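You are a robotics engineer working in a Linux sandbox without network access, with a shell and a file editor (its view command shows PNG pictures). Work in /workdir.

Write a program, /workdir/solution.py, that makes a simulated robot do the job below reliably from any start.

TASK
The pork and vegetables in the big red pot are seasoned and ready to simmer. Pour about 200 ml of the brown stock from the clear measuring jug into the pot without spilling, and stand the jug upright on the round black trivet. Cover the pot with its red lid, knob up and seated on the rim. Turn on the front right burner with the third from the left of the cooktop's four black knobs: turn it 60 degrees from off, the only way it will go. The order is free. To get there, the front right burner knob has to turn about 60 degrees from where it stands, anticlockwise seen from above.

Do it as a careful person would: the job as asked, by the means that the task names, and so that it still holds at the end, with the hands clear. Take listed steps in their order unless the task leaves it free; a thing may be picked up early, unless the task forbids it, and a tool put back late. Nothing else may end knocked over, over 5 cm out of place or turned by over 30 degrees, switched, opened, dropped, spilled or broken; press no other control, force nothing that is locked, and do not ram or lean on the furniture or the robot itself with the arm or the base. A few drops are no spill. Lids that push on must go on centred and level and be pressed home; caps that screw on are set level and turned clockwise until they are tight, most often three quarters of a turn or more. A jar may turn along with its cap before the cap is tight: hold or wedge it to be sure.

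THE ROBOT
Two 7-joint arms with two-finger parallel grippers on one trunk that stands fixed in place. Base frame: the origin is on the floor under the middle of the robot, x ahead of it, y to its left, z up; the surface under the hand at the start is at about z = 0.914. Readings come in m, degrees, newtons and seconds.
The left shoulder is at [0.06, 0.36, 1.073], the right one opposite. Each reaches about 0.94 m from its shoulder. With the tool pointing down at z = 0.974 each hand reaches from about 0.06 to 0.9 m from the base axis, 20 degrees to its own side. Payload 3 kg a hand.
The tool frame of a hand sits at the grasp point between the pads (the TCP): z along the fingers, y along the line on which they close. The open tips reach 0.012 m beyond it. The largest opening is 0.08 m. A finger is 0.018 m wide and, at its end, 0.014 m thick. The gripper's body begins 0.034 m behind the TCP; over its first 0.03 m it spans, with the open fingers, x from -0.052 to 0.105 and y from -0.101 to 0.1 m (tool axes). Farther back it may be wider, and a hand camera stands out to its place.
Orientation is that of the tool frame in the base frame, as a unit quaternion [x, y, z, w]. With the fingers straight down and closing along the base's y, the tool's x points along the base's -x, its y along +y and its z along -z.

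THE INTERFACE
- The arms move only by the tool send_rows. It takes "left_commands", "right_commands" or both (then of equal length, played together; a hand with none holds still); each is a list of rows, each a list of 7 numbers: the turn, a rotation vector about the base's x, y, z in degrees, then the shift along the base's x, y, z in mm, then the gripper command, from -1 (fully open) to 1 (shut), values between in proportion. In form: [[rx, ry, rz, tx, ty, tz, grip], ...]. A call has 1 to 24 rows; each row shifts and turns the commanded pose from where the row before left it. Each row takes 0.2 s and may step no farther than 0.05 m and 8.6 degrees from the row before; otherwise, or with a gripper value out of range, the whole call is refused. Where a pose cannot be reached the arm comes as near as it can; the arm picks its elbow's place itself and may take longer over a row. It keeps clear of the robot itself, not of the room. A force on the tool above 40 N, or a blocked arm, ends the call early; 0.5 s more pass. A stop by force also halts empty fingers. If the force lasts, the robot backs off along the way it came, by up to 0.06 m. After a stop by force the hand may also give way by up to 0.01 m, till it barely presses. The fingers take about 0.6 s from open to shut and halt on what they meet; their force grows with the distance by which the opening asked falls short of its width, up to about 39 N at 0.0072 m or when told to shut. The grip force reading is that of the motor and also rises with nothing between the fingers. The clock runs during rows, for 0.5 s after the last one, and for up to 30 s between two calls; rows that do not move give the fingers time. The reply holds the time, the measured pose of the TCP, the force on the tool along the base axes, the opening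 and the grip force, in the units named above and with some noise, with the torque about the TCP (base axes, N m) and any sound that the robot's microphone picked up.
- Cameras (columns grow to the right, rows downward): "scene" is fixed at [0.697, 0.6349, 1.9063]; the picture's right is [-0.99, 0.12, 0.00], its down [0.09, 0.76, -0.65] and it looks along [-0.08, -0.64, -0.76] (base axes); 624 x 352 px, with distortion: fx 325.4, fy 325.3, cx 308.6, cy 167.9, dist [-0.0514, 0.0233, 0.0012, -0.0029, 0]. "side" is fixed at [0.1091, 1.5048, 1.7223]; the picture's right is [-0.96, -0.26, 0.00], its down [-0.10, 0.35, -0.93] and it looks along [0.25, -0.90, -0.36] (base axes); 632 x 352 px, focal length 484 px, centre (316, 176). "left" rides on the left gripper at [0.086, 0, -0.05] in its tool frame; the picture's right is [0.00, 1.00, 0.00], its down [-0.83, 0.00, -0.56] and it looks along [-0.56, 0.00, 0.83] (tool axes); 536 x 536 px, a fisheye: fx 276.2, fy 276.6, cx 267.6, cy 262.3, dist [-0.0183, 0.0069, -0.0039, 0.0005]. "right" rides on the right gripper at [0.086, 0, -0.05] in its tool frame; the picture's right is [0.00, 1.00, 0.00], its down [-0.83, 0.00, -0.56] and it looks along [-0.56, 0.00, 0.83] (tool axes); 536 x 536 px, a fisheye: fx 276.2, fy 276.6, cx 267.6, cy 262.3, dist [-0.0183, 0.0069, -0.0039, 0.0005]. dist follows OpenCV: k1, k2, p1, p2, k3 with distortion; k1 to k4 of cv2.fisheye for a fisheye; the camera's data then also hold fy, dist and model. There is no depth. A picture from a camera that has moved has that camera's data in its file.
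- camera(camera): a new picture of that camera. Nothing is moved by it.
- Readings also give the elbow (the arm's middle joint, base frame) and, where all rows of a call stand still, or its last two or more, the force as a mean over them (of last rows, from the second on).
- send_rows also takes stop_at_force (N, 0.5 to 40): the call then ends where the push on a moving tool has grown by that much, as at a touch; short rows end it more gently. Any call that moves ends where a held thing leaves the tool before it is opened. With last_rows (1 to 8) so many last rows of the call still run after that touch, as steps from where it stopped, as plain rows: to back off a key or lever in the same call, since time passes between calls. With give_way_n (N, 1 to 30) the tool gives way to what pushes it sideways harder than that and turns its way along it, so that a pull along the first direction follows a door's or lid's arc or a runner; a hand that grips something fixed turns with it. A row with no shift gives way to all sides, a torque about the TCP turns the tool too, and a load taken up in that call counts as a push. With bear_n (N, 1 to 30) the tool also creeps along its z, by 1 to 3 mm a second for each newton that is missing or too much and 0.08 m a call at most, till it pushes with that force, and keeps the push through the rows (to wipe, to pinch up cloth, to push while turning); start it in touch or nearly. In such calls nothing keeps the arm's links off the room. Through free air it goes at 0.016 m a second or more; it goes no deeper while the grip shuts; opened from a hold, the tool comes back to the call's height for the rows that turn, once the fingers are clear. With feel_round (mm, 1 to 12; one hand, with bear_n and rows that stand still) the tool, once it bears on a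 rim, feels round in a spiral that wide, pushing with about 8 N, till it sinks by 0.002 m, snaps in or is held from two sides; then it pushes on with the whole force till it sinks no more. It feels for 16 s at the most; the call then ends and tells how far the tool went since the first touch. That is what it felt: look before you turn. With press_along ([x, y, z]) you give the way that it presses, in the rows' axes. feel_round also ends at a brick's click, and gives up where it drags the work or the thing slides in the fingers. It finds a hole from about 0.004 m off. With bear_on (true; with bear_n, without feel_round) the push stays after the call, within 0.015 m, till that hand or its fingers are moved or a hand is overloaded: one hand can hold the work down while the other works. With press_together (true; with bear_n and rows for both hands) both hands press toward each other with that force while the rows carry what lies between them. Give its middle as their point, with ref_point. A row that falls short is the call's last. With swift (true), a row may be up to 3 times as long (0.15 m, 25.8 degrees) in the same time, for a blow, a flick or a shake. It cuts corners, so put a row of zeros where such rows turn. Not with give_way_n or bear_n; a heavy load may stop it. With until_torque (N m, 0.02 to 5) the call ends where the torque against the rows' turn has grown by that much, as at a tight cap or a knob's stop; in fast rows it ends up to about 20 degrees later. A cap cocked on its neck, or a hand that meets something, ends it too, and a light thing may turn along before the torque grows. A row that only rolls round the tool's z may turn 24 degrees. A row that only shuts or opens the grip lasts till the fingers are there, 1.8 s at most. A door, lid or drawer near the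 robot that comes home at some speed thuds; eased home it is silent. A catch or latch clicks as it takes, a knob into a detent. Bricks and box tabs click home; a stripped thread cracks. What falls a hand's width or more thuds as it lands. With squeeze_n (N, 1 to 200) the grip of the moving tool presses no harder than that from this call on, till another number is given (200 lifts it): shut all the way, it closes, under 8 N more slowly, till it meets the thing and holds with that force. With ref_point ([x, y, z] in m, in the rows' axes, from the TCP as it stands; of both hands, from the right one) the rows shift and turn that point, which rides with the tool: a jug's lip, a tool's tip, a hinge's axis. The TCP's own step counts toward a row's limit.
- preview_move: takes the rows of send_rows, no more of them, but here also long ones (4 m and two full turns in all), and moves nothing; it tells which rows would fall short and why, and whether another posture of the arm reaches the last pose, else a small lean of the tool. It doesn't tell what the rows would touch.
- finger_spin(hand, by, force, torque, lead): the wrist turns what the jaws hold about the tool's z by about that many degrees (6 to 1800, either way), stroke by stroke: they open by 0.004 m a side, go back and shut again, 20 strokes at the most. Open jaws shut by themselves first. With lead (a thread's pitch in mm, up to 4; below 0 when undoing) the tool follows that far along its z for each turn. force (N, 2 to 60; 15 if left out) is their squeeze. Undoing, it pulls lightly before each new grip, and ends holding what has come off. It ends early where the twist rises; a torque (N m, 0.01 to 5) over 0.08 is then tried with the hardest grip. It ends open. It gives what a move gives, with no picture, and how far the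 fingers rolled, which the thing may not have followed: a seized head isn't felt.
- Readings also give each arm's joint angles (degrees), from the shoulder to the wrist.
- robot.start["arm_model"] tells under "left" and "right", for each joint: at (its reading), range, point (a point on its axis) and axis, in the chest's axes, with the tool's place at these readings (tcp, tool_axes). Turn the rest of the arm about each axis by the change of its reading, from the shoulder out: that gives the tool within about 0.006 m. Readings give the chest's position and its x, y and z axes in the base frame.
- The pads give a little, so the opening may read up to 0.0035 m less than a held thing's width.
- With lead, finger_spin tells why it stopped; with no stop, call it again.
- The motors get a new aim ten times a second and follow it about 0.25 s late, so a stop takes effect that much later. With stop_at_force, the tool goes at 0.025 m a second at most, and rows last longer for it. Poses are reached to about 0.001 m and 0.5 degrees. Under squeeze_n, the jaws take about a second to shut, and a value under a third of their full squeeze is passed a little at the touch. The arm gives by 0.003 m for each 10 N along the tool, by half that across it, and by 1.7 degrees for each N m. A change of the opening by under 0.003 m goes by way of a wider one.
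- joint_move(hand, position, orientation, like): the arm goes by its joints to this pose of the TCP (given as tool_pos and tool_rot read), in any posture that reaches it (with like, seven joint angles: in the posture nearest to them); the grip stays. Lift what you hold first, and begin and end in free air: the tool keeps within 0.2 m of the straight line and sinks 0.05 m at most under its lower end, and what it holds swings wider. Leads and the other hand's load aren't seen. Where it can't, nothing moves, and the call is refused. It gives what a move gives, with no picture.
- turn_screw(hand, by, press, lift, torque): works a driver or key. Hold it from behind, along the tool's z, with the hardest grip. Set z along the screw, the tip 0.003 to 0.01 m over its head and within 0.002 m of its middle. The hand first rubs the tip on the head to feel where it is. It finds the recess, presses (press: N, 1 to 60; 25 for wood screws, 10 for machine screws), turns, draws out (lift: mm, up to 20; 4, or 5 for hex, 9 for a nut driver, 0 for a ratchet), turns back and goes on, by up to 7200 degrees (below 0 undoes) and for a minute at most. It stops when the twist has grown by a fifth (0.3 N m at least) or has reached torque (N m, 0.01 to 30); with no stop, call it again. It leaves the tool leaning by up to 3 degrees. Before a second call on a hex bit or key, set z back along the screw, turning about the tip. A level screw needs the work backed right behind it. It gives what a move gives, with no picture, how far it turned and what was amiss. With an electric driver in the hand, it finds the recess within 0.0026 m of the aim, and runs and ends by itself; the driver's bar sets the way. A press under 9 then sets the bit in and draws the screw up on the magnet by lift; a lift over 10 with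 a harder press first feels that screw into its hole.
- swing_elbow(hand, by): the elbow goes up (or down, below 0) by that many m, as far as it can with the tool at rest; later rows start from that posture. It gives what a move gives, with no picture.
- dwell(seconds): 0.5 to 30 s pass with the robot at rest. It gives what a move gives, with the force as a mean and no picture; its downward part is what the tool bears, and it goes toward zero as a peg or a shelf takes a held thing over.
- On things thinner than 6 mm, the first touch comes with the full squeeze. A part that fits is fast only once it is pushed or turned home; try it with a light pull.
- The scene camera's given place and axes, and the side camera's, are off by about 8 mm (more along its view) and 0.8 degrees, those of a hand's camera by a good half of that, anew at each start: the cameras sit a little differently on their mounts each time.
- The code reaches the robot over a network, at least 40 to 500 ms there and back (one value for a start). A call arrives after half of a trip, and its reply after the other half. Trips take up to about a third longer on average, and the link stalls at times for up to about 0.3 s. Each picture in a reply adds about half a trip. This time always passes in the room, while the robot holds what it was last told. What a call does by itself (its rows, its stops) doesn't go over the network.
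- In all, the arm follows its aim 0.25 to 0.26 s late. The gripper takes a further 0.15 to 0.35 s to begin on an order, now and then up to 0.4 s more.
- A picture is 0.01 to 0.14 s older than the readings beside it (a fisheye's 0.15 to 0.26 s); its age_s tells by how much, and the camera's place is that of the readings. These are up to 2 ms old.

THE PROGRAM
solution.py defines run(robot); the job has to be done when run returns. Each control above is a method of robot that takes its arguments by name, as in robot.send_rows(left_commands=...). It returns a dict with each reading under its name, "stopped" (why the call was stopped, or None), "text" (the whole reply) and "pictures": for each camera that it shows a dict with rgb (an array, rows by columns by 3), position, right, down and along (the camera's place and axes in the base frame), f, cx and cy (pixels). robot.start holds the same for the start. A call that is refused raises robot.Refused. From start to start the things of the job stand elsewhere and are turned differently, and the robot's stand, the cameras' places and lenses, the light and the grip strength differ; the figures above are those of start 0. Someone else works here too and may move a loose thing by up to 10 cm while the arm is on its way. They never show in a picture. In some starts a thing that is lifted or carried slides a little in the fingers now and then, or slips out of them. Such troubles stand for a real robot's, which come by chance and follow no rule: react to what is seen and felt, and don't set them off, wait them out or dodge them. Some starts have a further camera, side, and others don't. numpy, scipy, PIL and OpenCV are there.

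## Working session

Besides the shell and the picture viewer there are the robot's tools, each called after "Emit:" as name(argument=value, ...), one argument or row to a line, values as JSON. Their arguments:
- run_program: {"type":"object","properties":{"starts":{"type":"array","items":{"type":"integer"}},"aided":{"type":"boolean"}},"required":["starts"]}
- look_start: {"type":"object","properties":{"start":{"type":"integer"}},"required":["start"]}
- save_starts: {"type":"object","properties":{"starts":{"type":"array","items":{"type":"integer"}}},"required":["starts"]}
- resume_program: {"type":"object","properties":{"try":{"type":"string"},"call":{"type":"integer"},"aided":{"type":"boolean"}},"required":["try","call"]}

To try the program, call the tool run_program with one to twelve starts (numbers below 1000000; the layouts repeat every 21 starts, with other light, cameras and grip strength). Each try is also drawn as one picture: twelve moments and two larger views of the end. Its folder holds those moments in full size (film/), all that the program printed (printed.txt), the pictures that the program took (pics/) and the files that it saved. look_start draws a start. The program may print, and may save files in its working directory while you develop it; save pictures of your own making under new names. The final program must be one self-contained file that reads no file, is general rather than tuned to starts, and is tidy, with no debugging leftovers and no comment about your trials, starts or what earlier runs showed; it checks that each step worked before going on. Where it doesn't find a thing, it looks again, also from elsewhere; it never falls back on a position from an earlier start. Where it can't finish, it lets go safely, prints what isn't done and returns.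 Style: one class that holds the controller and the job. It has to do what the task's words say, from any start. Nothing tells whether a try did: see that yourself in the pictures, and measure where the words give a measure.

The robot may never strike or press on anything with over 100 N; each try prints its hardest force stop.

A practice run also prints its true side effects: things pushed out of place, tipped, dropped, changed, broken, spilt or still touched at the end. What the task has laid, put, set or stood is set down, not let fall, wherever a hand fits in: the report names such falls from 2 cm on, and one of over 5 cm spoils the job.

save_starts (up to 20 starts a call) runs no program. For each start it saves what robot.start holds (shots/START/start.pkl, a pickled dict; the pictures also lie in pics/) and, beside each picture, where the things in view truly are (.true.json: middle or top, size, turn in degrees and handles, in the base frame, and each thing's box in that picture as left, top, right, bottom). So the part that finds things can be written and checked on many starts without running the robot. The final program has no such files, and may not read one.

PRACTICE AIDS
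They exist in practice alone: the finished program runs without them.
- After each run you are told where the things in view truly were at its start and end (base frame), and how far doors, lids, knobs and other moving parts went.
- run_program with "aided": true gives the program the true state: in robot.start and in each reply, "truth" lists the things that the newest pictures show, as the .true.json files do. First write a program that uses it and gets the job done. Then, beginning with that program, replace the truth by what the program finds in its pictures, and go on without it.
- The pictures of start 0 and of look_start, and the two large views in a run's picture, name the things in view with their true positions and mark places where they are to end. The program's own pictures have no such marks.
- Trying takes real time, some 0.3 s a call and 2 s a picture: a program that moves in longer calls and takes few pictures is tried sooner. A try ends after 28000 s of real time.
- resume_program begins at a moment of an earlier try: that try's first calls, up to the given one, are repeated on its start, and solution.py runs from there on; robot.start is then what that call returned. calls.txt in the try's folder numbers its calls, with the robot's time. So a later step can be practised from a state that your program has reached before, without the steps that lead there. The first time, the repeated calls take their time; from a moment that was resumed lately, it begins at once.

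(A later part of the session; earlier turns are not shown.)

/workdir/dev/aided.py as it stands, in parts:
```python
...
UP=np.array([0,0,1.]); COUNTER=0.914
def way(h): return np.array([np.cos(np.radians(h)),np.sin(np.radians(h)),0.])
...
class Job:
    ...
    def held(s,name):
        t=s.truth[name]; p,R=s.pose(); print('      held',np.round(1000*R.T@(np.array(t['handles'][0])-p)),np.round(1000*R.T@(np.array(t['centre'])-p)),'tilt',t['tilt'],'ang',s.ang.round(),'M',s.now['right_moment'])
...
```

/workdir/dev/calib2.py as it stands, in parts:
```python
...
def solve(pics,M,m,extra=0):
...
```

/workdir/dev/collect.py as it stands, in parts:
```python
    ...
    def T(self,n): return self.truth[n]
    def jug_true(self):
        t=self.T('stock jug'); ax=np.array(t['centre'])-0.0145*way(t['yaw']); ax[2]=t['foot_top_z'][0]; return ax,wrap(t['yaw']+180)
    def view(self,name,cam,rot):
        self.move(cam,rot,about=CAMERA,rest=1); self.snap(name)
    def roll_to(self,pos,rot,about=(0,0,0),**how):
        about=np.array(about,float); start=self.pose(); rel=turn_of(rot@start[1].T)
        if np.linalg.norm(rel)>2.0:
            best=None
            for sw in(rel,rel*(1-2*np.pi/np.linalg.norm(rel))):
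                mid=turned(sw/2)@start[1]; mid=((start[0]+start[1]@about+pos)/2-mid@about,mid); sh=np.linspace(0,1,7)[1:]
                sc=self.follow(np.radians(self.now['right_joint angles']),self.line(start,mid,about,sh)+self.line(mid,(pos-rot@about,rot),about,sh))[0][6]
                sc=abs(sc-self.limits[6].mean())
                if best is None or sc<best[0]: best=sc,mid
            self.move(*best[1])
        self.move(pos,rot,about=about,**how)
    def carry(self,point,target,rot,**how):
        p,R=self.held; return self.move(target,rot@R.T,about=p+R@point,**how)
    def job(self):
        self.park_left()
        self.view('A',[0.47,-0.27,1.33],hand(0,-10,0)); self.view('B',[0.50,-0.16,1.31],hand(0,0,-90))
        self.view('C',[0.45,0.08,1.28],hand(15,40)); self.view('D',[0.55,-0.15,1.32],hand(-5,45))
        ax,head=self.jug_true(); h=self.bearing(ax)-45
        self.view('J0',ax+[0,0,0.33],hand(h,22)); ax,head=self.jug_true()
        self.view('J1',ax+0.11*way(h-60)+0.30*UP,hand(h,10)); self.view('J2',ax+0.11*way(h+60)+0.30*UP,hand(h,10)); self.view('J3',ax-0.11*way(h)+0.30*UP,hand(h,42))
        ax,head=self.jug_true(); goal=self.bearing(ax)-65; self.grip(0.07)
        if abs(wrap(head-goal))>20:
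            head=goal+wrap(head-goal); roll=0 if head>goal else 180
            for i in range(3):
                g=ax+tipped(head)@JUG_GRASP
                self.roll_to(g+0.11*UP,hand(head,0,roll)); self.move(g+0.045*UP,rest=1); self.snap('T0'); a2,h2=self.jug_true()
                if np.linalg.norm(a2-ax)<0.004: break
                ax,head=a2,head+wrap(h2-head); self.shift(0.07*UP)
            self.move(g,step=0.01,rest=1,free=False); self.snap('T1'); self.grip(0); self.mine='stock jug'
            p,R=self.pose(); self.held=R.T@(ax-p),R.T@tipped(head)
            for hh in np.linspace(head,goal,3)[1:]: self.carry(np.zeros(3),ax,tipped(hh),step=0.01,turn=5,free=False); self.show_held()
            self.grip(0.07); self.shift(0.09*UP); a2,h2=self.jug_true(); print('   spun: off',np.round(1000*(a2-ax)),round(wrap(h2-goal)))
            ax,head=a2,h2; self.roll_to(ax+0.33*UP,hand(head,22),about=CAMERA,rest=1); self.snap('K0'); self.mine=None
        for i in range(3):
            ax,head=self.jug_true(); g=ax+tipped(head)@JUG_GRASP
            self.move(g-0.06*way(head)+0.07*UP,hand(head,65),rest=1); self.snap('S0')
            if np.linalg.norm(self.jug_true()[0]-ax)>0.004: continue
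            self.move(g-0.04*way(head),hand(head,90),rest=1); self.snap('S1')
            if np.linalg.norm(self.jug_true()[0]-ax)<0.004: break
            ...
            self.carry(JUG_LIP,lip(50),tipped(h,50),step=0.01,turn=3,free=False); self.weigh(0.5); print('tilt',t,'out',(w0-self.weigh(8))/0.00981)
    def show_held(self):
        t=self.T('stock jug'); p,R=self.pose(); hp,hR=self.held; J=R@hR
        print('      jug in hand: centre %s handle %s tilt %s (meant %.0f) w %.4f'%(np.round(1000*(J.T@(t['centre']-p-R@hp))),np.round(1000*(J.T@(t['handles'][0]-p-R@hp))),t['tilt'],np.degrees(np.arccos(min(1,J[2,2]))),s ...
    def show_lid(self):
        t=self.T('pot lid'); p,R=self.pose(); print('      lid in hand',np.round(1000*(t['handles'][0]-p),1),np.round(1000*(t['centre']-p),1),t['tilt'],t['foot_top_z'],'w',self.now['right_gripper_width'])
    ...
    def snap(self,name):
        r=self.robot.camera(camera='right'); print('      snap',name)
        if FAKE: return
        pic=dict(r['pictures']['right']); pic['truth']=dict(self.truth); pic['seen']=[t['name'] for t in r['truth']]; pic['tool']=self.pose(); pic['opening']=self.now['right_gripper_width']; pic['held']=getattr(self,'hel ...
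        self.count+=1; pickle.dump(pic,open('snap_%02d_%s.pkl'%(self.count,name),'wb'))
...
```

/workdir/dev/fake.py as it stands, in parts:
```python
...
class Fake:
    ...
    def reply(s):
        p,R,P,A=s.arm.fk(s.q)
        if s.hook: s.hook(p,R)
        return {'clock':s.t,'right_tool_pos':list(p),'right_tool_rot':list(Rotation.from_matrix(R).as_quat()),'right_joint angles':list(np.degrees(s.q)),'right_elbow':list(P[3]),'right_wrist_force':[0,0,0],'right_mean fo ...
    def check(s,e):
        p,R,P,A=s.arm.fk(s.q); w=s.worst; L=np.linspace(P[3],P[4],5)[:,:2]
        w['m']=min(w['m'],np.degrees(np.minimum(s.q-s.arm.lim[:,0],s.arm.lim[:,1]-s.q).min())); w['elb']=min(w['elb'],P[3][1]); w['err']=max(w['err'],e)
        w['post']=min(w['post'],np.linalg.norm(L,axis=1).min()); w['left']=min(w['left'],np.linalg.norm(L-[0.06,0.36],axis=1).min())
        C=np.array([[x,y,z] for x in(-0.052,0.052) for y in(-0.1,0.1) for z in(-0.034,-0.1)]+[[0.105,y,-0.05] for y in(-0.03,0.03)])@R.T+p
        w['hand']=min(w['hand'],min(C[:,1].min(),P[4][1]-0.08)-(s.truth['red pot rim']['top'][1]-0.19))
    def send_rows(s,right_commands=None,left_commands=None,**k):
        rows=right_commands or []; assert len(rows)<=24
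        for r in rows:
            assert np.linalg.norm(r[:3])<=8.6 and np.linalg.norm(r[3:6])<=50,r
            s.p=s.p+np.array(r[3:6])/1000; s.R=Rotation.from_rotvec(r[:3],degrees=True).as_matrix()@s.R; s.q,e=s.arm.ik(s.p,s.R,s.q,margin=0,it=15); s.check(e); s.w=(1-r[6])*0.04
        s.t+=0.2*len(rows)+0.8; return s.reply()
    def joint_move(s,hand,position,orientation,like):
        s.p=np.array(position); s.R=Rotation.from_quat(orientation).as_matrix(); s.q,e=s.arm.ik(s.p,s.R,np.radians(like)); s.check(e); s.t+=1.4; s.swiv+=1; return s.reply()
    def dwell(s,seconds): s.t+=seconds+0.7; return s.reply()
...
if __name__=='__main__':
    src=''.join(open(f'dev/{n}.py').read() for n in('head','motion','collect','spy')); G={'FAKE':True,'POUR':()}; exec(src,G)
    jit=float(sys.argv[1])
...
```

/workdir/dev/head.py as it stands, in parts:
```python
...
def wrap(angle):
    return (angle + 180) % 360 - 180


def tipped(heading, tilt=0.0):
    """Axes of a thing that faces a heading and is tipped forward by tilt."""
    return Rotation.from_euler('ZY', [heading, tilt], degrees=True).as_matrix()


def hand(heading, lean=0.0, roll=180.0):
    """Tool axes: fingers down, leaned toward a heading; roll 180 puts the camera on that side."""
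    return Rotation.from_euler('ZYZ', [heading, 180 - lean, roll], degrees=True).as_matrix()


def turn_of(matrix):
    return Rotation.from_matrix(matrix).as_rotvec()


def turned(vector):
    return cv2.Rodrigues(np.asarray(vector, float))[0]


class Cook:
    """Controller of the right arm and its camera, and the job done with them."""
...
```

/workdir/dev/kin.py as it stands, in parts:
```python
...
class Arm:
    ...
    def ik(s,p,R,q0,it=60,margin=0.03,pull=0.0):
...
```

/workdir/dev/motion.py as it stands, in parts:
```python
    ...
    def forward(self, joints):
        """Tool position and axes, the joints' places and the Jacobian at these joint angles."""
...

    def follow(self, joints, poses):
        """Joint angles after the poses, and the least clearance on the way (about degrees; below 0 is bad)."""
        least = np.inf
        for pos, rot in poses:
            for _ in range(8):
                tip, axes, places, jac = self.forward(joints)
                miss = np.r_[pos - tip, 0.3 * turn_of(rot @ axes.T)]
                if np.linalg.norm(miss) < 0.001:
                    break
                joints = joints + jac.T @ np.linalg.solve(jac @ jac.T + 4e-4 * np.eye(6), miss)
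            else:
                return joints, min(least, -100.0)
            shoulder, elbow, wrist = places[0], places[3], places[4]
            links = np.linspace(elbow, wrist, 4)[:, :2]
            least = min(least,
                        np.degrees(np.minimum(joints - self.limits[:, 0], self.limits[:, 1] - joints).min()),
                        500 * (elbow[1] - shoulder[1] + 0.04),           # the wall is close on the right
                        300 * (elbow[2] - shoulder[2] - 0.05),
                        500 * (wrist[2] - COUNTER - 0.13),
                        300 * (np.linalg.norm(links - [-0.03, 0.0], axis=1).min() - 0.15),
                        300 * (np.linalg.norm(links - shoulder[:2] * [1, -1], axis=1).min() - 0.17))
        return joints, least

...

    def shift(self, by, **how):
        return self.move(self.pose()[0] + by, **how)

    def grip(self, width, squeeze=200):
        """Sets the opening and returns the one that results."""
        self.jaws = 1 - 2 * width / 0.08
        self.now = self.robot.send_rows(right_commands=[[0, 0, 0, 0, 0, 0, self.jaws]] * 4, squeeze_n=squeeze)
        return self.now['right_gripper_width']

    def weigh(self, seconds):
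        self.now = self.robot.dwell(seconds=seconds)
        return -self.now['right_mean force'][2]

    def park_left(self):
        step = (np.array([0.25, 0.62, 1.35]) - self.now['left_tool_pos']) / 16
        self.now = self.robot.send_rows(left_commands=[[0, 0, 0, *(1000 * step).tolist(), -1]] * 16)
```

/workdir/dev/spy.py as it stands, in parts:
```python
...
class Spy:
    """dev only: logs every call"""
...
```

```bash
cd /workdir && python - <<'E'
s=open('dev/motion.py').read()
a=s.index("    def follow("); b=s.index("    def shift(")
new='''    def reach(self, joints, pos, rot):
        """The joint angles nearest to the given ones that bring the tool to a pose, or None."""
        for _ in range(30):
            tip, axes, _, jac = self.forward(joints)
            miss = np.r_[pos - tip, 0.3 * turn_of(rot @ axes.T)]
            if np.linalg.norm(miss) < 0.0005:
                middle = self.limits.mean(1)
                return middle + np.radians(wrap(np.degrees(joints - middle)))
            step = jac.T @ np.linalg.solve(jac @ jac.T + 2e-4 * np.eye(6), miss)
            joints = joints + step * min(1.0, 0.4 / np.abs(step).max())
        return None

    def clearance(self, joints):
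        """How far a posture is from joint stops, the wall, the counter and the robot: about degrees."""
        places = self.forward(joints)[2]
        shoulder, elbow, wrist = places[0], places[3], places[4]
        forearm = np.linspace(elbow, wrist, 4)[:, :2]
        return min(np.degrees(np.minimum(joints - self.limits[:, 0], self.limits[:, 1] - joints).min()),
                   125 - abs(np.degrees(joints[2])),
                   500 * (elbow[1] - shoulder[1] + 0.045),
                   300 * (elbow[2] - shoulder[2] - 0.05),
                   500 * (wrist[2] - COUNTER - 0.12),
                   300 * (np.linalg.norm(forearm - [-0.04, 0.0], axis=1).min() - 0.14),
                   300 * (np.linalg.norm(forearm - shoulder[:2] * [1, -1], axis=1).min() - 0.16))

    def rate(self, joints, poses):
        """The least clearance when rows lead the tool through the poses from this posture."""
        least = min(self.clearance(joints), 24.0)
        for pose in poses:
            after = self.reach(joints, *pose)
            if after is None or np.abs(after - joints).max() > 2.0:
                return min(least, -50.0)
            joints, least = after, min(least, self.clearance(after))
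        return least

    def posture(self, pose, then=()):
        """The rating and joint angles of the best posture at a pose, given the poses that follow."""
        now = np.radians(self.now['right_joint angles'])
        usual = np.radians([self.bearing(pose[0]) - 20, 5, 30, 110, -30, 70, -45])
        usual[6] -= turn_of(self.forward(usual)[1].T @ pose[1])[2]
        options = []
        for seed in (now, usual):
            first = self.reach(seed, *pose)
            for sign in (1, -1) if first is not None else ():
                joints, along = first, None
                for _ in range(12):
                    options.append((min(self.clearance(joints), 24.0) - 3 * np.linalg.norm(joints - now), joints))
                    free = np.linalg.svd(self.forward(joints)[3])[2][-1]
                    along = free * (sign * np.sign(free[2]) if along is None else np.sign(free @ along))
                    joints = self.reach(joints + 0.25 * along, *pose)
                    if joints is None:
                        break
        best = -np.inf, -50.0, None
        for bound, joints in sorted(options, key=lambda option: -option[0]):
            if bound <= best[0]:
                break
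            rating = self.rate(joints, then)
            if rating - 3 * np.linalg.norm(joints - now) > best[0]:
                best = rating - 3 * np.linalg.norm(joints - now), rating, joints
        return best[1:]

    def hops(self, first, last, slack):
        """Postures up to the last one, so close together that the tool stays within slack of a line."""
        middle = (first + last) / 2
        pos, rot = self.forward(middle)[:2]
        ends = self.forward(first), self.forward(last)
        aim = (ends[0][0] + ends[1][0]) / 2
        if np.linalg.norm(pos - aim) < slack:
            return [last]
        swing = turn_of(ends[1][1] @ ends[0][1].T)
        middle = self.reach(middle, aim, turned(swing / 2) @ ends[0][1] if np.linalg.norm(swing) < 1 else rot)
        if middle is None or np.linalg.norm(middle - first) >= np.linalg.norm(last - first):
            raise RuntimeError('the arm finds no way to %s' % np.round(ends[1][0], 2))
        return self.hops(first, middle, slack) + self.hops(middle, last, slack)

    # ------------------------------------------------------------------ motion

    def pose(self):
        return np.array(self.now['right_tool_pos']), Rotation.from_quat(self.now['right_tool_rot']).as_matrix()

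    def bearing(self, point):
        """Heading from the right shoulder to a point."""
        return np.degrees(np.arctan2(point[1] - self.pivots[0][1], point[0] - self.pivots[0][0]))

    @staticmethod
    def line(start, end, shares, about=np.zeros(3)):
        """Tool poses between two poses, such that the tool's point about goes straight."""
        swing = turn_of(end[1] @ start[1].T)
        first, last = start[0] + start[1] @ about, end[0] + end[1] @ about
        rots = [turned(swing * share) @ start[1] for share in shares]
        return [(first + share * (last - first) - rot @ about, rot) for share, rot in zip(shares, rots)]

    def travel(self, pos, rot, then=(), slack=0.025):
        """Goes by the joints to a pose, into the posture that suits the poses that are to follow."""
        stops = [(np.asarray(pos), rot), *then]
        later = [pose for a, b in zip(stops, stops[1:]) for pose in self.line(a, b, np.linspace(0, 1, 5)[1:])]
        rating, goal = self.posture(stops[0], later)
        if rating < -2:
            raise RuntimeError('the arm has no room at %s' % np.round(pos, 2))
        now = np.radians(self.now['right_joint angles'])
        for joints in self.hops(now, goal, slack) if np.abs(goal - now).max() > 0.02 else ():
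            tip, axes = stops[0] if joints is goal else self.forward(joints)[:2]
            self.now = self.robot.joint_move(hand='right', position=tip.tolist(), like=np.degrees(joints).tolist(),
                                             orientation=Rotation.from_matrix(axes).as_quat().tolist())
            if self.now['stopped']:
                raise RuntimeError(self.now['stopped'])

    def make_room(self, *poses):
        """Swings the elbow, with the tool at rest, to where rows can lead through the poses."""
        self.travel(*self.pose(), then=poses, slack=0.006)

    def move(self, pos, rot=None, about=np.zeros(3), step=0.02, turn=4.0, rest=0, **limits):
        """Leads the tool to a pose, easing in and out. Returns False where a touch ends the move."""
        start = self.pose()
        end = np.asarray(pos), start[1] if rot is None else rot
        path = self.line(start, end, np.linspace(0, 1, 11), about)
        length = 10 * max(np.linalg.norm(a[0] - b[0]) for a, b in zip(path, path[1:]))
        count = max(2.0, length / step, np.degrees(np.linalg.norm(turn_of(end[1] @ start[1].T))) / turn)
        calls = int(np.ceil(count / (24 - rest)))
        eased = 0.5 - 0.5 * np.cos(np.linspace(0, np.pi, int(np.ceil(count / calls)) + 1))
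        for left in range(calls, 0, -1):
            path = self.line(self.pose(), end, eased / left, about)
            rows = [[*np.degrees(turn_of(b[1] @ a[1].T)), *1000 * (b[0] - a[0]), self.jaws]
                    for a, b in zip(path, path[1:])]
            rows += [[0, 0, 0, 0, 0, 0, self.jaws]] * (rest if left == 1 else 0)
            self.now = self.robot.send_rows(right_commands=np.array(rows).tolist(), **limits)
            if self.now['stopped']:
                if 'stop_at_force' in limits:
                    return False
                raise RuntimeError(self.now['stopped'])
            if np.linalg.norm(self.pose()[0] - path[-1][0]) > 0.015:
                raise RuntimeError('the arm does not reach %s' % np.round(path[-1][0], 2))
        return True

'''
open('dev/motion.py','w').write(s[:a]+new+s[b:])

s=open('dev/collect.py').read()
a=s.index("    def view("); b=s.index("    def show_held(")
new='''    def view(self,name,cam,rot):
        self.travel(cam-rot@CAMERA,rot); self.snap(name)
    def jp(self,point,target,rot):
        p,R=self.held; return target-rot@R.T@(p+R@point),rot@R.T
    def carry(self,point,target,rot,**how):
        p,R=self.held; return self.move(*self.jp(point,target,rot),about=p+R@point,**how)
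    def hold(self,pose,ax,head):
        p,R=pose; self.held=R.T@(ax-p),R.T@tipped(head)
    def job(self):
        self.park_left()
        self.view('A',[0.47,-0.27,1.33],hand(0,-10,0)); self.view('B',[0.50,-0.16,1.31],hand(0,0,-90))
        self.view('C',[0.45,0.08,1.28],hand(15,40)); self.view('D',[0.55,-0.15,1.32],hand(-5,45))
        ax,head=self.jug_true(); h=self.bearing(ax)-50
        self.view('J0',ax+[0,0,0.33],hand(h,22)); ax,head=self.jug_true()
        self.view('J1',ax+0.11*way(h-60)+0.31*UP,hand(h,10)); self.view('J2',ax+0.11*way(h+60)+0.31*UP,hand(h,10)); self.view('J3',ax-0.11*way(h)+0.31*UP,hand(h,40))
        ax,head=self.jug_true(); goal=self.bearing(ax)-65; self.grip(0.07)
        if abs(wrap(head-goal))>15:
            head=goal+wrap(head-goal); roll=0 if head>goal else 180
            for i in range(3):
                g=ax+tipped(head)@JUG_GRASP; R=hand(head,0,roll); self.hold((g,R),ax,head)
                spin=[self.jp(np.zeros(3),ax,tipped(hh)) for hh in np.linspace(head,goal,4)]
                self.travel(g+0.11*UP,R,then=spin); self.move(g+0.045*UP,rest=1); self.snap('T0'); a2,h2=self.jug_true()
                if np.linalg.norm(a2-ax)<0.004: break
                ax,head=a2,head+wrap(h2-head); self.shift(0.07*UP)
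            self.move(g,step=0.01,rest=1); self.snap('T1'); self.grip(0); self.mine='stock jug'; self.hold(self.pose(),ax,head)
            for hh in np.linspace(head,goal,3)[1:]: self.carry(np.zeros(3),ax,tipped(hh),step=0.01,turn=5); self.show_held()
            self.grip(0.07); self.shift(0.09*UP); a2,h2=self.jug_true(); print('   spun: off',np.round(1000*(a2-ax)),round(wrap(h2-goal)))
            ax,head=a2,h2; self.view('K0',ax+0.33*UP,hand(head,22)); self.mine=None
        for i in range(3):
            ax,head=self.jug_true(); g=ax+tipped(head)@JUG_GRASP; R=hand(head,90); self.hold((g,R),ax,head); toe=ax+tipped(head)@JUG_TOE
            self.travel(g-0.05*way(head)+0.08*UP,hand(head,65),then=[(g-0.04*way(head),R),(g,R),self.jp(JUG_TOE,toe,tipped(head,33)),self.jp(JUG_TOE,toe+0.18*UP,tipped(head,33))]); self.snap('S0')
            if np.linalg.norm(self.jug_true()[0]-ax)>0.004: continue
            self.move(g-0.04*way(head),R,rest=1); self.snap('S1')
            if np.linalg.norm(self.jug_true()[0]-ax)<0.004: break
        self.move(g,R,step=0.01,rest=1); self.snap('S2'); self.grip(0); self.mine='stock jug'; self.snap('S3'); self.hold(self.pose(),ax,head)
        self.carry(JUG_TOE,toe,tipped(head,33),step=0.008,turn=2.5); self.show_held()
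        self.carry(JUG_TOE,toe+0.02*UP,tipped(head,33),step=0.008); print('weight',self.weigh(1)); self.show_held(); self.snap('U0')
        self.carry(JUG_TOE,toe+0.18*UP,tipped(head,33),step=0.018); self.show_held()
        pot=np.array(self.T('red pot rim')['top']); h=self.bearing(pot)-12
        lip=lambda t: pot-0.04*way(h)+(0.085-0.0016*(min(t,64)-44))*UP
        near=pot-0.17*way(h)+0.15*UP,tipped(h,38)
        self.make_room(self.jp(JUG_LIP,*near),self.jp(JUG_LIP,lip(44),tipped(h,44)),self.jp(JUG_LIP,lip(70),tipped(h,70)))
        self.carry(JUG_LIP,*near,step=0.02,turn=3,rest=1); self.snap('P0'); self.show_held()
        pot=np.array(self.T('red pot rim')['top'])
        self.carry(JUG_LIP,lip(44),tipped(h,44),step=0.014,turn=2,rest=1); self.snap('P1'); self.show_held()
        self.pour(lip,h)
        self.carry(JUG_LIP,pot-0.18*way(h)+0.16*UP,tipped(h,35),step=0.018,turn=3); self.show_held()
        tr=np.array(self.T('trivet')['centre']); tr[2]=TRIVET_TOP; h=self.bearing(tr)-45; toe=tr+tipped(h)@JUG_TOE
        near=tr+[0,-0.15,0.15],tipped(h-5,28)
        self.make_room(self.jp(JUG_TOE,*near))
        self.carry(JUG_TOE,*near,step=0.024,turn=3,rest=1); self.make_room(self.jp(JUG_TOE,toe+0.05*UP,tipped(h,22)),self.jp(JUG_TOE,toe,tipped(h)),self.jp(JUG_TOE,toe-0.04*way(h),tipped(h))); self.snap('V0'); self.show_held()
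        for i in range(3):
            tr=np.array(self.T('trivet')['centre']); tr[2]=TRIVET_TOP; toe=tr+tipped(h)@JUG_TOE
            self.carry(JUG_TOE,toe+0.05*UP,tipped(h,22),step=0.018,turn=3,rest=1); self.snap('V1'); self.show_held()
            if np.linalg.norm(tr[:2]-self.T('trivet')['centre'][:2])<0.004: break
        self.carry(JUG_TOE,toe+0.015*UP,tipped(h,22),step=0.01)
        self.carry(JUG_TOE,toe-0.008*UP,tipped(h,22),step=0.003,stop_at_force=2.5); self.show_held()
        p,R=self.pose(); toe2=p+R@(self.held[0]+self.held[1]@JUG_TOE); print('   landed',np.round(1000*(toe2-toe),1))
        self.carry(JUG_TOE,toe2,tipped(h),step=0.005,turn=2,stop_at_force=10); self.show_held()
        self.grip(0.07); self.shift(-0.04*way(h),step=0.012,rest=1); self.snap('V2'); print('   jug off',np.round(1000*(self.jug_true()[0]-tr)))
        self.shift(0.09*UP); self.view('V3',tr+0.33*UP-0.05*way(h),hand(h,35)); self.mine=None
        self.grip(0.08)
        pot=np.array(self.T('red pot rim')['top']); h=self.bearing(pot)-5
        self.view('Q0',pot-0.14*way(h)+0.25*UP,hand(h,50))
        lid=np.array(self.T('pot lid')['handles'][0]); R=hand(self.bearing(lid)-55,55); z=R[:,2]
        self.view('L0',lid+[-0.02,0.03,0.27],hand(self.bearing(lid)-50,38))
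        for i in range(3):
            lid=np.array(self.T('pot lid')['handles'][0]); self.travel(lid-0.05*z+0.02*UP,R,then=[(lid,R),(lid+[0,0.03,0.19],R)],slack=0.012); self.snap('L1')
            if np.linalg.norm(lid-self.T('pot lid')['handles'][0])<0.003: break
        self.move(lid,R,step=0.01,rest=1); self.snap('L2'); self.grip(0); self.mine='pot lid'
        self.shift([0,0.006,0.02],step=0.006); print('weight',self.weigh(0.5)); self.show_lid()
        self.shift([0,0.03,0.17],step=0.02); self.show_lid()
        pot=np.array(self.T('red pot rim')['top']); h=self.bearing(pot)-5; R=hand(h,55)
        self.make_room((pot-0.22*way(h)+0.12*UP,R),(pot+0.06*UP,R))
        self.move(pot-0.22*way(h)+0.12*UP,R,step=0.022,turn=3,rest=1); self.snap('M0'); self.show_lid()
        pot=np.array(self.T('red pot rim')['top'])
        self.move(pot-0.09*way(h)+0.088*UP,R,step=0.018,rest=1); self.snap('M1'); self.show_lid()
        pot=np.array(self.T('red pot rim')['top'])
        self.move(pot+0.072*UP,R,step=0.015,rest=1); self.snap('M2'); self.show_lid()
        off=np.array(self.T('red pot rim')['top'])-self.T('pot lid')['centre']; off[2]=0; self.shift(off); self.show_lid()
        self.shift(-0.022*UP,step=0.003,stop_at_force=14); self.show_lid()
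        self.grip(0.08); self.shift(-0.08*R[:,2],rest=1); self.snap('M3'); print('   lid',self.T('pot lid')['centre'],self.T('pot lid')['foot_top_z'],pot); self.mine=None
        kn=np.array(self.T('front right burner knob')['centre']); self.grip(0.035)
        self.view('N0',kn+[-0.06,0.12,0.31],hand(0,35))
        g=np.r_[kn[:2],0.941]; R=hand(-45,15,0); V=hand(-45,-15,0)
        self.travel(kn+[-0.06,0.09,0.24],hand(-45,0,0))
        self.view('N1',kn+[-0.035,0.035,0.20],V)
        self.travel(g-0.05*R[:,2],R,then=[(g,R),(g,hand(15,15,0))],slack=0.01); self.snap('N2')
        self.move(g,R,step=0.006,stop_at_force=5); self.grip(0,20)
        self.move(self.pose()[0],hand(15,15,0),turn=4,rest=1); self.grip(0.035)
        self.shift(-0.05*self.pose()[1][:,2],rest=1); self.snap('N3')
        self.shift([-0.03,0.03,0.06]); self.view('N4',kn+[-0.035,0.035,0.20],V)
        self.travel([0.5,-0.2,1.25],hand(0,0,0))
    def pour(self,lip,h):
        if not POUR:
            if FAKE: self.carry(JUG_LIP,lip(70),tipped(h,70)); self.carry(JUG_LIP,lip(44),tipped(h,44))
            return
        self.carry(JUG_LIP,lip(50),tipped(h,50),step=0.01,turn=1.5); w0=self.weigh(8); print('w0',w0)
        for t in POUR:
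            self.carry(JUG_LIP,lip(t),tipped(h,t),step=0.01,turn=2,rest=10); self.show_held()
            self.carry(JUG_LIP,lip(50),tipped(h,50),step=0.01,turn=3); self.weigh(0.5); print('tilt',t,'out',(w0-self.weigh(8))/0.00981)
'''
open('dev/collect.py','w').write(s[:a]+new+s[b:])
s=open('dev/fake.py').read()
s=s.replace("""        s.p=np.array(position); s.R=Rotation.from_quat(orientation).as_matrix(); s.q,e=s.arm.ik(s.p,s.R,np.radians(like)); s.check(e); s.t+=1.4;""","""        s.p=np.array(position); s.R=Rotation.from_quat(orientation).as_matrix(); q0=s.q; q1,e=s.arm.ik(s.p,s.R,np.radians(like))
        for u in np.linspace(0,1,9)[1:]: s.q=q0+u*(q1-q0); s.check(e)
        s.t+=1.1+np.abs(q1-q0).max()*1.2;""")
open('dev/fake.py','w').write(s)
E
time python dev/fake.py 0
```

```text
0 t 181 swiv 33 {'m': 24.819, 'elb': -0.377, 'err': 0.0, 'post': 0.202, 'left': 0.27, 'hand': 0.031} 
1 t 86 swiv 14 {'m': 27.13, 'elb': -0.371, 'err': 0.0, 'post': 0.129, 'left': 0.313, 'hand': 0.096} the arm finds no way to [0.41 0.2  1.25]
2 t 184 swiv 36 {'m': 23.649, 'elb': -0.379, 'err': 0.0, 'post': 0.147, 'left': 0.256, 'hand': 0.089} 
3 t 185 swiv 33 {'m': 21.864, 'elb': -0.397, 'err': 0.0, 'post': 0.168, 'left': 0.271, 'hand': 0.091} 
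4 t 183 swiv 34 {'m': 29.779, 'elb': -0.367, 'err': 0.0, 'post': 0.183, 'left': 0.254, 'hand': 0.074} 
5 t 181 swiv 32 {'m': 24.798, 'elb': -0.377, 'err': 0.0, 'post': 0.218, 'left': 0.285, 'hand': 0.091} 
6 t 183 swiv 33 {'m': 16.915, 'elb': -0.382, 'err': 0.0, 'post': 0.102, 'left': 0.211, 'hand': 0.052} 
7 t 187 swiv 40 {'m': 16.741, 'elb': -0.383, 'err': 0.0, 'post': 0.099, 'left': 0.285, 'hand': 0.085} 
8 t 188 swiv 36 {'m': 25.174, 'elb': -0.379, 'err': 0.0, 'post': 0.139, 'left': 0.281, 'hand': 0.091} 
9 t 178 swiv 32 {'m': 14.094, 'elb': -0.384, 'err': 0.0, 'post': 0.164, 'left': 0.325, 'hand': 0.084} 
10 t 186 swiv 34 {'m': 21.064, 'elb': -0.379, 'err': 0.0, 'post': 0.184, 'left': 0.244, 'hand': 0.064} 
11 t 185 swiv 34 {'m': 29.183, 'elb': -0.374, 'err': 0.0, 'post': 0.215, 'left': 0.327, 'hand': 0.091} 
12 t 182 swiv 37 {'m': 16.975, 'elb': -0.377, 'err': 0.0, 'post': 0.129, 'left': 0.263, 'hand': 0.063} 
13 t 185 swiv 33 {'m': 15.732, 'elb': -0.389, 'err': 0.0, 'post': 0.17, 'left': 0.274, 'hand': 0.078} 
14 t 179 swiv 31 {'m': 24.575, 'elb': -0.372, 'err': 0.0, 'post': 0.162, 'left': 0.278, 'hand': 0.071} 
15 t 78 swiv 11 {'m': 30.153, 'elb': -0.361, 'err': 0.0, 'post': 0.222, 'left': 0.257, 'hand': 0.078} the arm has no room at [0.52 0.34 1.17]
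16 t 181 swiv 33 {'m': 25.312, 'elb': -0.381, 'err': 0.0, 'post': 0.195, 'left': 0.221, 'hand': 0.091} 
17 t 183 swiv 34 {'m': 13.262, 'elb': -0.375, 'err': 0.0, 'post': 0.122, 'left': 0.286, 'hand': 0.062} 
18 t 181 swiv 33 {'m': 24.814, 'elb': -0.378, 'err': 0.0, 'post': 0.158, 'left': 0.324, 'hand': 0.091} 
19 t 61 swiv 12 {'m': 32.872, 'elb': -0.362, 'err': 0.0, 'post': 0.233, 'left': 0.394, 'hand': 0.086} the arm has no room at [ 0.56 -0.16  1.27]
20 t 190 swiv 37 {'m': 24.794, 'elb': -0.377, 'err': 0.0, 'post': 0.137, 'left': 0.283, 'hand': 0.073} 
real	0m38.787s
user	0m38.605s
sys	0m0.180s
```

```bash
cd /workdir && cat > dev/k4.py <<'E'
import sys; sys.path.insert(0,'dev')
from fake import *
src=''.join(open(f'dev/{n}.py').read() for n in('head','motion','collect','spy')); G={'FAKE':True,'POUR':()}; exec(src,G); globals().update(G)
f=Fake(0); c=Cook(f); c.now=f.reply()
c.hold((tipped(0)@JUG_GRASP,hand(0,90)),np.zeros(3),0)
def rate(*poses):
    later=[p for a,b in zip(poses,poses[1:]) for p in c.line(a,b,np.linspace(0,1,5)[1:])]
    return c.posture(poses[0],later)
for x,y in[(0.44,0.1),(0.44,0.24),(0.42,0.36),(0.42,0.45),(0.5,0.36),(0.5,0.45),(0.58,0.1),(0.606,0.353),(0.66,0.36),(0.61,0.45),(0.66,0.44)]:
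    tr=np.array([x,y,TRIVET_TOP]); out=[]
    for d in(-75,-60,-45,-30,-15,0):
        h=c.bearing(tr)+d; toe=tr+tipped(h)@JUG_TOE
        r,q=rate(c.jp(JUG_TOE,tr+[0,-0.15,0.15],tipped(h-5,28)),c.jp(JUG_TOE,toe+0.05*UP,tipped(h,22)),c.jp(JUG_TOE,toe,tipped(h)),c.jp(JUG_TOE,toe-0.04*way(h),tipped(h)))
        out.append('%d:%3.0f'%(d,r))
    print(x,y,'dist %.2f'%np.hypot(x-0.06,y+0.36),out)
for x,y in[(0.85,-0.35),(0.95,-0.35),(0.95,-0.45),(1.0,-0.4)]:
  for back in(0.04,0.055,0.07):
    pot=np.array([x,y,POT_RIM]); out=[]
    for d in(-25,-12,0,12):
        h=c.bearing(pot)+d; lip=lambda t: pot-back*way(h)+(0.085-0.0016*(min(t,64)-44))*UP
        r,q=rate(c.jp(JUG_LIP,pot-0.17*way(h)+0.15*UP,tipped(h,38)),c.jp(JUG_LIP,lip(44),tipped(h,44)),c.jp(JUG_LIP,lip(64),tipped(h,64)),c.jp(JUG_LIP,lip(72),tipped(h,72)))
        out.append('%d:%3.0f'%(d,r))
    print(x,y,back,out)
for x,y in[(0.85,-0.35),(0.95,-0.35),(0.95,-0.45),(1.0,-0.4)]:
  for lean in(45,55,65):
    pot=np.array([x,y,POT_RIM]); out=[]
    for d in(-25,-12,0,12):
        h=c.bearing(pot)+d; R=hand(h,lean)
        r,q=rate((pot-0.22*way(h)+0.12*UP,R),(pot+0.08*UP,R),(pot+0.05*UP,R)); out.append('%d:%3.0f'%(d,r))
    print('lid',x,y,lean,out)
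E
python dev/k4.py
```

```text
0.44 0.1 dist 0.60 ['-75:  7', '-60:  9', '-45: -3', '-30:-10', '-15:-26', '0:-50']
0.44 0.24 dist 0.71 ['-75:-18', '-60:  6', '-45: 15', '-30: 21', '-15:  3', '0:-43']
0.42 0.36 dist 0.80 ['-75:-41', '-60:-18', '-45:  7', '-30: 24', '-15: 14', '0:-33']
0.42 0.45 dist 0.89 ['-75:-50', '-60:-50', '-45:-10', '-30: 16', '-15: 15', '0:-23']
0.5 0.36 dist 0.84 ['-75:-50', '-60:-10', '-45: 12', '-30: 24', '-15: 15', '0:-29']
0.5 0.45 dist 0.92 ['-75:-50', '-60:-50', '-45:  1', '-30: 24', '-15: 17', '0:-19']
0.58 0.1 dist 0.69 ['-75: 24', '-60: 24', '-45: 24', '-30: 24', '-15: 11', '0:-45']
0.606 0.353 dist 0.90 ['-75:-50', '-60:-50', '-45: 24', '-30: 24', '-15: 17', '0:-22']
0.66 0.36 dist 0.94 ['-75:-50', '-60:-50', '-45:-50', '-30: 20', '-15: 20', '0:-17']
0.61 0.45 dist 0.98 ['-75:-50', '-60:-50', '-45:-50', '-30:-50', '-15:-50', '0:-50']
0.66 0.44 dist 1.00 ['-75:-50', '-60:-50', '-45:-50', '-30:-50', '-15:-50', '0:-50']
0.85 -0.35 0.04 ['-25: 24', '-12: 24', '0: 22', '12: -2']
0.85 -0.35 0.055 ['-25: 24', '-12: 24', '0: 22', '12: -2']
0.85 -0.35 0.07 ['-25: 24', '-12: 24', '0: 22', '12: -2']
0.95 -0.35 0.04 ['-25:-50', '-12:-50', '0:-50', '12:-50']
0.95 -0.35 0.055 ['-25:-50', '-12: 24', '0: 20', '12: -7']
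0.95 -0.35 0.07 ['-25:-50', '-12: 24', '0: 20', '12: -7']
0.95 -0.45 0.04 ['-25:-50', '-12:-50', '0:-50', '12:-50']
0.95 -0.45 0.055 ['-25:-50', '-12:-50', '0: 13', '12:-50']
0.95 -0.45 0.07 ['-25:-50', '-12: 19', '0: 13', '12: -8']
1.0 -0.4 0.04 ['-25:-50', '-12:-50', '0:-50', '12:-50']
1.0 -0.4 0.055 ['-25:-50', '-12:-50', '0:-50', '12:-50']
1.0 -0.4 0.07 ['-25:-50', '-12:-50', '0:-50', '12:-50']
lid 0.85 -0.35 45 ['-25: 24', '-12: 21', '0: 21', '12: -5']
lid 0.85 -0.35 55 ['-25: 24', '-12: 18', '0: 23', '12:  7']
lid 0.85 -0.35 65 ['-25: 24', '-12: 20', '0: 11', '12: 24']
lid 0.95 -0.35 45 ['-25: 24', '-12: 24', '0: 24', '12:-10']
lid 0.95 -0.35 55 ['-25: 24', '-12: 24', '0: 23', '12:-11']
lid 0.95 -0.35 65 ['-25: 24', '-12: 24', '0: -5', '12:  6']
lid 0.95 -0.45 45 ['-25: 20', '-12: 24', '0: 18', '12:-10']
lid 0.95 -0.45 55 ['-25: 24', '-12: 24', '0: 16', '12:-12']
lid 0.95 -0.45 65 ['-25: 24', '-12: 11', '0: 12', '12:  5']
lid 1.0 -0.4 45 ['-25:-50', '-12:-50', '0:-50', '12:-50']
lid 1.0 -0.4 55 ['-25:-50', '-12:-50', '0:-50', '12:-50']
lid 1.0 -0.4 65 ['-25:-50', '-12:-50', '0: -4', '12:-50']
```

```bash
cd /workdir && python - <<'E'
s=open('dev/motion.py').read()
a=s.index("    def posture("); b=s.index("    def hops(")
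new='''    def posture(self, stops, anew=True):
        """The rating and joint angles of the posture at the first pose from which rows best follow the others.

        Without anew, only postures count into which the elbow can swing from the present one."""
        pose = stops[0]
        later = [step for a, b in zip(stops, stops[1:]) for step in self.line(a, b, np.linspace(0, 1, 5)[1:])]
        now = np.radians(self.now['right_joint angles'])
        floor = min(self.clearance(now), 8.0) - 3
        usual = np.radians([self.bearing(pose[0]) - 20, 5, 30, 110, -30, 70, -45])
        usual[6] -= turn_of(self.forward(usual)[1].T @ pose[1])[2]
        options = []
        for seed in (now, usual) if anew else (now,):
            first = self.reach(seed, *pose)
            for sign in (1, -1):
                joints, along = first, None
                for _ in range(12):
                    if joints is None:
                        break
                    clear = self.clearance(joints)
                    if clear < floor and not anew:
                        break
                    options.append((min(clear, 24.0) - 3 * np.linalg.norm(joints - now), joints))
                    free = np.linalg.svd(self.forward(joints)[3])[2][-1]
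                    along = free * (sign * np.sign(free[2]) if along is None else np.sign(free @ along))
                    joints = self.reach(joints + 0.25 * along, *pose)
        best = -np.inf, -50.0, None
        for bound, joints in sorted(options, key=lambda option: -option[0]):
            if bound <= best[0]:
                break
            rating = self.rate(joints, later)
            if rating - 3 * np.linalg.norm(joints - now) > best[0]:
                best = rating - 3 * np.linalg.norm(joints - now), rating, joints
        return best[1:]

'''
s=s[:a]+new+s[b:]
s=s.replace('''then=(), slack=0.025):''','''then=(), slack=0.025, anew=True):''')
s=s.replace('''        later = [pose for a, b in zip(stops, stops[1:]) for pose in self.line(a, b, np.linspace(0, 1, 5)[1:])]
        rating, goal = self.posture(stops[0], later)
''','''        rating, goal = self.posture(stops, anew)
''')
s=s.replace("then=poses, slack=0.006)","then=poses, slack=0.006, anew=False)")
open('dev/motion.py','w').write(s)
s=open('dev/collect.py').read()
s=s.replace("pot-0.04*way(h)+(0.085","pot-0.065*way(h)+(0.080").replace("h=self.bearing(pot)-12","h=self.bearing(pot)-10").replace("lip(70),tipped(h,70)","lip(69),tipped(h,69)")
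s=s.replace("""h=self.bearing(tr)-45; toe=tr+tipped(h)@JUG_TOE
""","""
        plan=lambda h:[self.jp(JUG_TOE,tr+tipped(h)@JUG_TOE+0.05*UP,tipped(h,22)),self.jp(np.zeros(3),tr,tipped(h)),self.jp(np.zeros(3),tr-0.04*way(h),tipped(h))]
        h=max(self.bearing(tr)+np.array([-40,-30,-52,-64]),key=lambda h:min(self.posture(plan(h))[0],20)); toe=tr+tipped(h)@JUG_TOE; print('trivet heading',h-self.bearing(tr))
""").replace("h=self.bearing(pot)-5; R=hand(h,55)","h=self.bearing(pot)-12; R=hand(h,55)")
s=s.replace("self.travel([0.5,-0.2,1.25],hand(0,0,0))","self.travel([0.5,-0.2,1.25],hand(-20,0,0))")
open('dev/collect.py','w').write(s)
E
(python dev/fake.py 0 > v/f0.txt &  python dev/fake.py 0.1 > v/f1.txt; wait); cat v/f0.txt v/f1.txt | sed "s/'//g"
```

```text
0 t 181 swiv 33 {m: 24.819, elb: -0.376, err: 0.0, post: 0.201, left: 0.295, hand: 0.031} 
1 t 182 swiv 32 {m: 10.151, elb: -0.372, err: 0.0, post: 0.129, left: 0.253, hand: 0.074} 
2 t 183 swiv 35 {m: 23.649, elb: -0.378, err: 0.0, post: 0.147, left: 0.282, hand: 0.089} 
3 t 186 swiv 34 {m: 21.864, elb: -0.397, err: 0.0, post: 0.168, left: 0.299, hand: 0.094} 
4 t 180 swiv 32 {m: 29.779, elb: -0.365, err: 0.0, post: 0.183, left: 0.276, hand: 0.074} 
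5 t 183 swiv 34 {m: 24.798, elb: -0.376, err: 0.0, post: 0.209, left: 0.309, hand: 0.093} 
6 t 181 swiv 32 {m: 16.915, elb: -0.382, err: 0.0, post: 0.102, left: 0.233, hand: 0.052} 
7 t 178 swiv 34 {m: 16.767, elb: -0.383, err: 0.0, post: 0.099, left: 0.311, hand: 0.089} 
8 t 186 swiv 35 {m: 25.174, elb: -0.378, err: 0.0, post: 0.139, left: 0.307, hand: 0.093} 
9 t 178 swiv 32 {m: 14.094, elb: -0.374, err: 0.0, post: 0.166, left: 0.349, hand: 0.088} 
10 t 185 swiv 34 {m: 21.064, elb: -0.378, err: 0.0, post: 0.184, left: 0.271, hand: 0.064} 
11 t 185 swiv 34 {m: 33.278, elb: -0.371, err: 0.0, post: 0.219, left: 0.353, hand: 0.093} 
12 t 178 swiv 35 {m: 16.976, elb: -0.371, err: 0.0, post: 0.14, left: 0.33, hand: 0.071} 
13 t 183 swiv 32 {m: 15.732, elb: -0.383, err: 0.0, post: 0.172, left: 0.279, hand: 0.078} 
14 t 180 swiv 32 {m: 24.314, elb: -0.372, err: 0.0, post: 0.162, left: 0.305, hand: 0.076} 
15 t 160 swiv 30 {m: 26.154, elb: -0.364, err: 0.0, post: 0.238, left: 0.274, hand: 0.078} 
16 t 181 swiv 33 {m: 25.312, elb: -0.38, err: 0.0, post: 0.2, left: 0.244, hand: 0.093} 
17 t 181 swiv 33 {m: 13.24, elb: -0.375, err: 0.0, post: 0.122, left: 0.313, hand: 0.074} 
18 t 180 swiv 33 {m: 24.814, elb: -0.376, err: 0.0, post: 0.16, left: 0.342, hand: 0.092} 
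19 t 186 swiv 36 {m: 32.872, elb: -0.38, err: 0.0, post: 0.221, left: 0.373, hand: 0.086} 
20 t 188 swiv 36 {m: 24.794, elb: -0.376, err: 0.0, post: 0.137, left: 0.308, hand: 0.073} 
0 t 179 swiv 33 {m: 23.928, elb: -0.373, err: 0.0, post: 0.202, left: 0.314, hand: 0.031} 
1 t 22 swiv 10 {m: 20.858, elb: -0.379, err: 0.0, post: 0.14, left: 0.444, hand: 0.096} the arm has no room at [ 0.28 -0.03  1.12]
2 t 181 swiv 32 {m: 17.089, elb: -0.378, err: 0.0, post: 0.144, left: 0.276, hand: 0.089} 
3 t 182 swiv 34 {m: 21.168, elb: -0.39, err: 0.0, post: 0.216, left: 0.352, hand: 0.094} 
4 t 183 swiv 34 {m: 18.512, elb: -0.373, err: 0.0, post: 0.248, left: 0.328, hand: 0.074} 
5 t 184 swiv 33 {m: 27.973, elb: -0.375, err: 0.0, post: 0.145, left: 0.354, hand: 0.092} 
6 t 46 swiv 12 {m: 20.059, elb: -0.398, err: 0.0, post: 0.124, left: 0.406, hand: 0.052} the arm has no room at [ 0.26 -0.01  1.12]
7 t 85 swiv 16 {m: 14.107, elb: -0.392, err: 0.0, post: 0.101, left: 0.37, hand: 0.115} the arm has no room at [ 0.43 -0.06  1.26]
8 t 179 swiv 33 {m: 31.917, elb: -0.372, err: 0.0, post: 0.123, left: 0.246, hand: 0.093} 
9 t 79 swiv 16 {m: 17.929, elb: -0.373, err: 0.0, post: 0.189, left: 0.416, hand: 0.115} the arm has no room at [ 0.38 -0.09  1.26]
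10 t 183 swiv 33 {m: 24.017, elb: -0.376, err: 0.0, post: 0.24, left: 0.329, hand: 0.064} 
11 t 15 swiv 7 {m: 35.897, elb: -0.366, err: 0.0, post: 0.248, left: 0.46, hand: 0.14} the arm has no room at [0.69 0.1  1.16]
12 t 184 swiv 34 {m: 25.893, elb: -0.371, err: 0.0, post: 0.162, left: 0.228, hand: 0.074} 
13 t 185 swiv 34 {m: 24.004, elb: -0.387, err: 0.0, post: 0.178, left: 0.329, hand: 0.078} 
14 t 155 swiv 29 {m: 14.58, elb: -0.372, err: 0.0, post: 0.175, left: 0.347, hand: 0.076} 
15 t 191 swiv 38 {m: 26.288, elb: -0.369, err: 0.0, post: 0.182, left: 0.262, hand: 0.078} 
16 t 191 swiv 38 {m: 10.53, elb: -0.383, err: 0.0, post: 0.15, left: 0.26, hand: 0.093} 
17 t 186 swiv 37 {m: 23.742, elb: -0.38, err: 0.0, post: 0.122, left: 0.202, hand: 0.072} 
18 t 187 swiv 36 {m: 23.318, elb: -0.379, err: 0.0, post: 0.135, left: 0.293, hand: 0.092} 
19 t 182 swiv 32 {m: 29.627, elb: -0.37, err: 0.0, post: 0.189, left: 0.322, hand: 0.086} 
20 t 188 swiv 36 {m: 10.34, elb: -0.384, err: 0.0, post: 0.107, left: 0.274, hand: 0.073} 
```

```bash
cd /workdir && cat > dev/mk.sh <<'E'
#!/bin/bash
# mk.sh "POUR tuple"
cd /workdir; (cat dev/head.py dev/motion.py dev/collect.py dev/spy.py; cat <<F
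FAKE=False; POUR=$1
def run(robot):
    spy=Spy(robot); c=Cook(spy); spy.cook=c
    try: c.job()
    except (RuntimeError,robot.Refused) as e: print('FAILED',e)
F
) > solution.py
E
chmod +x dev/mk.sh; dev/mk.sh "()"; python -c "import solution"
```

```text
(no output)
```

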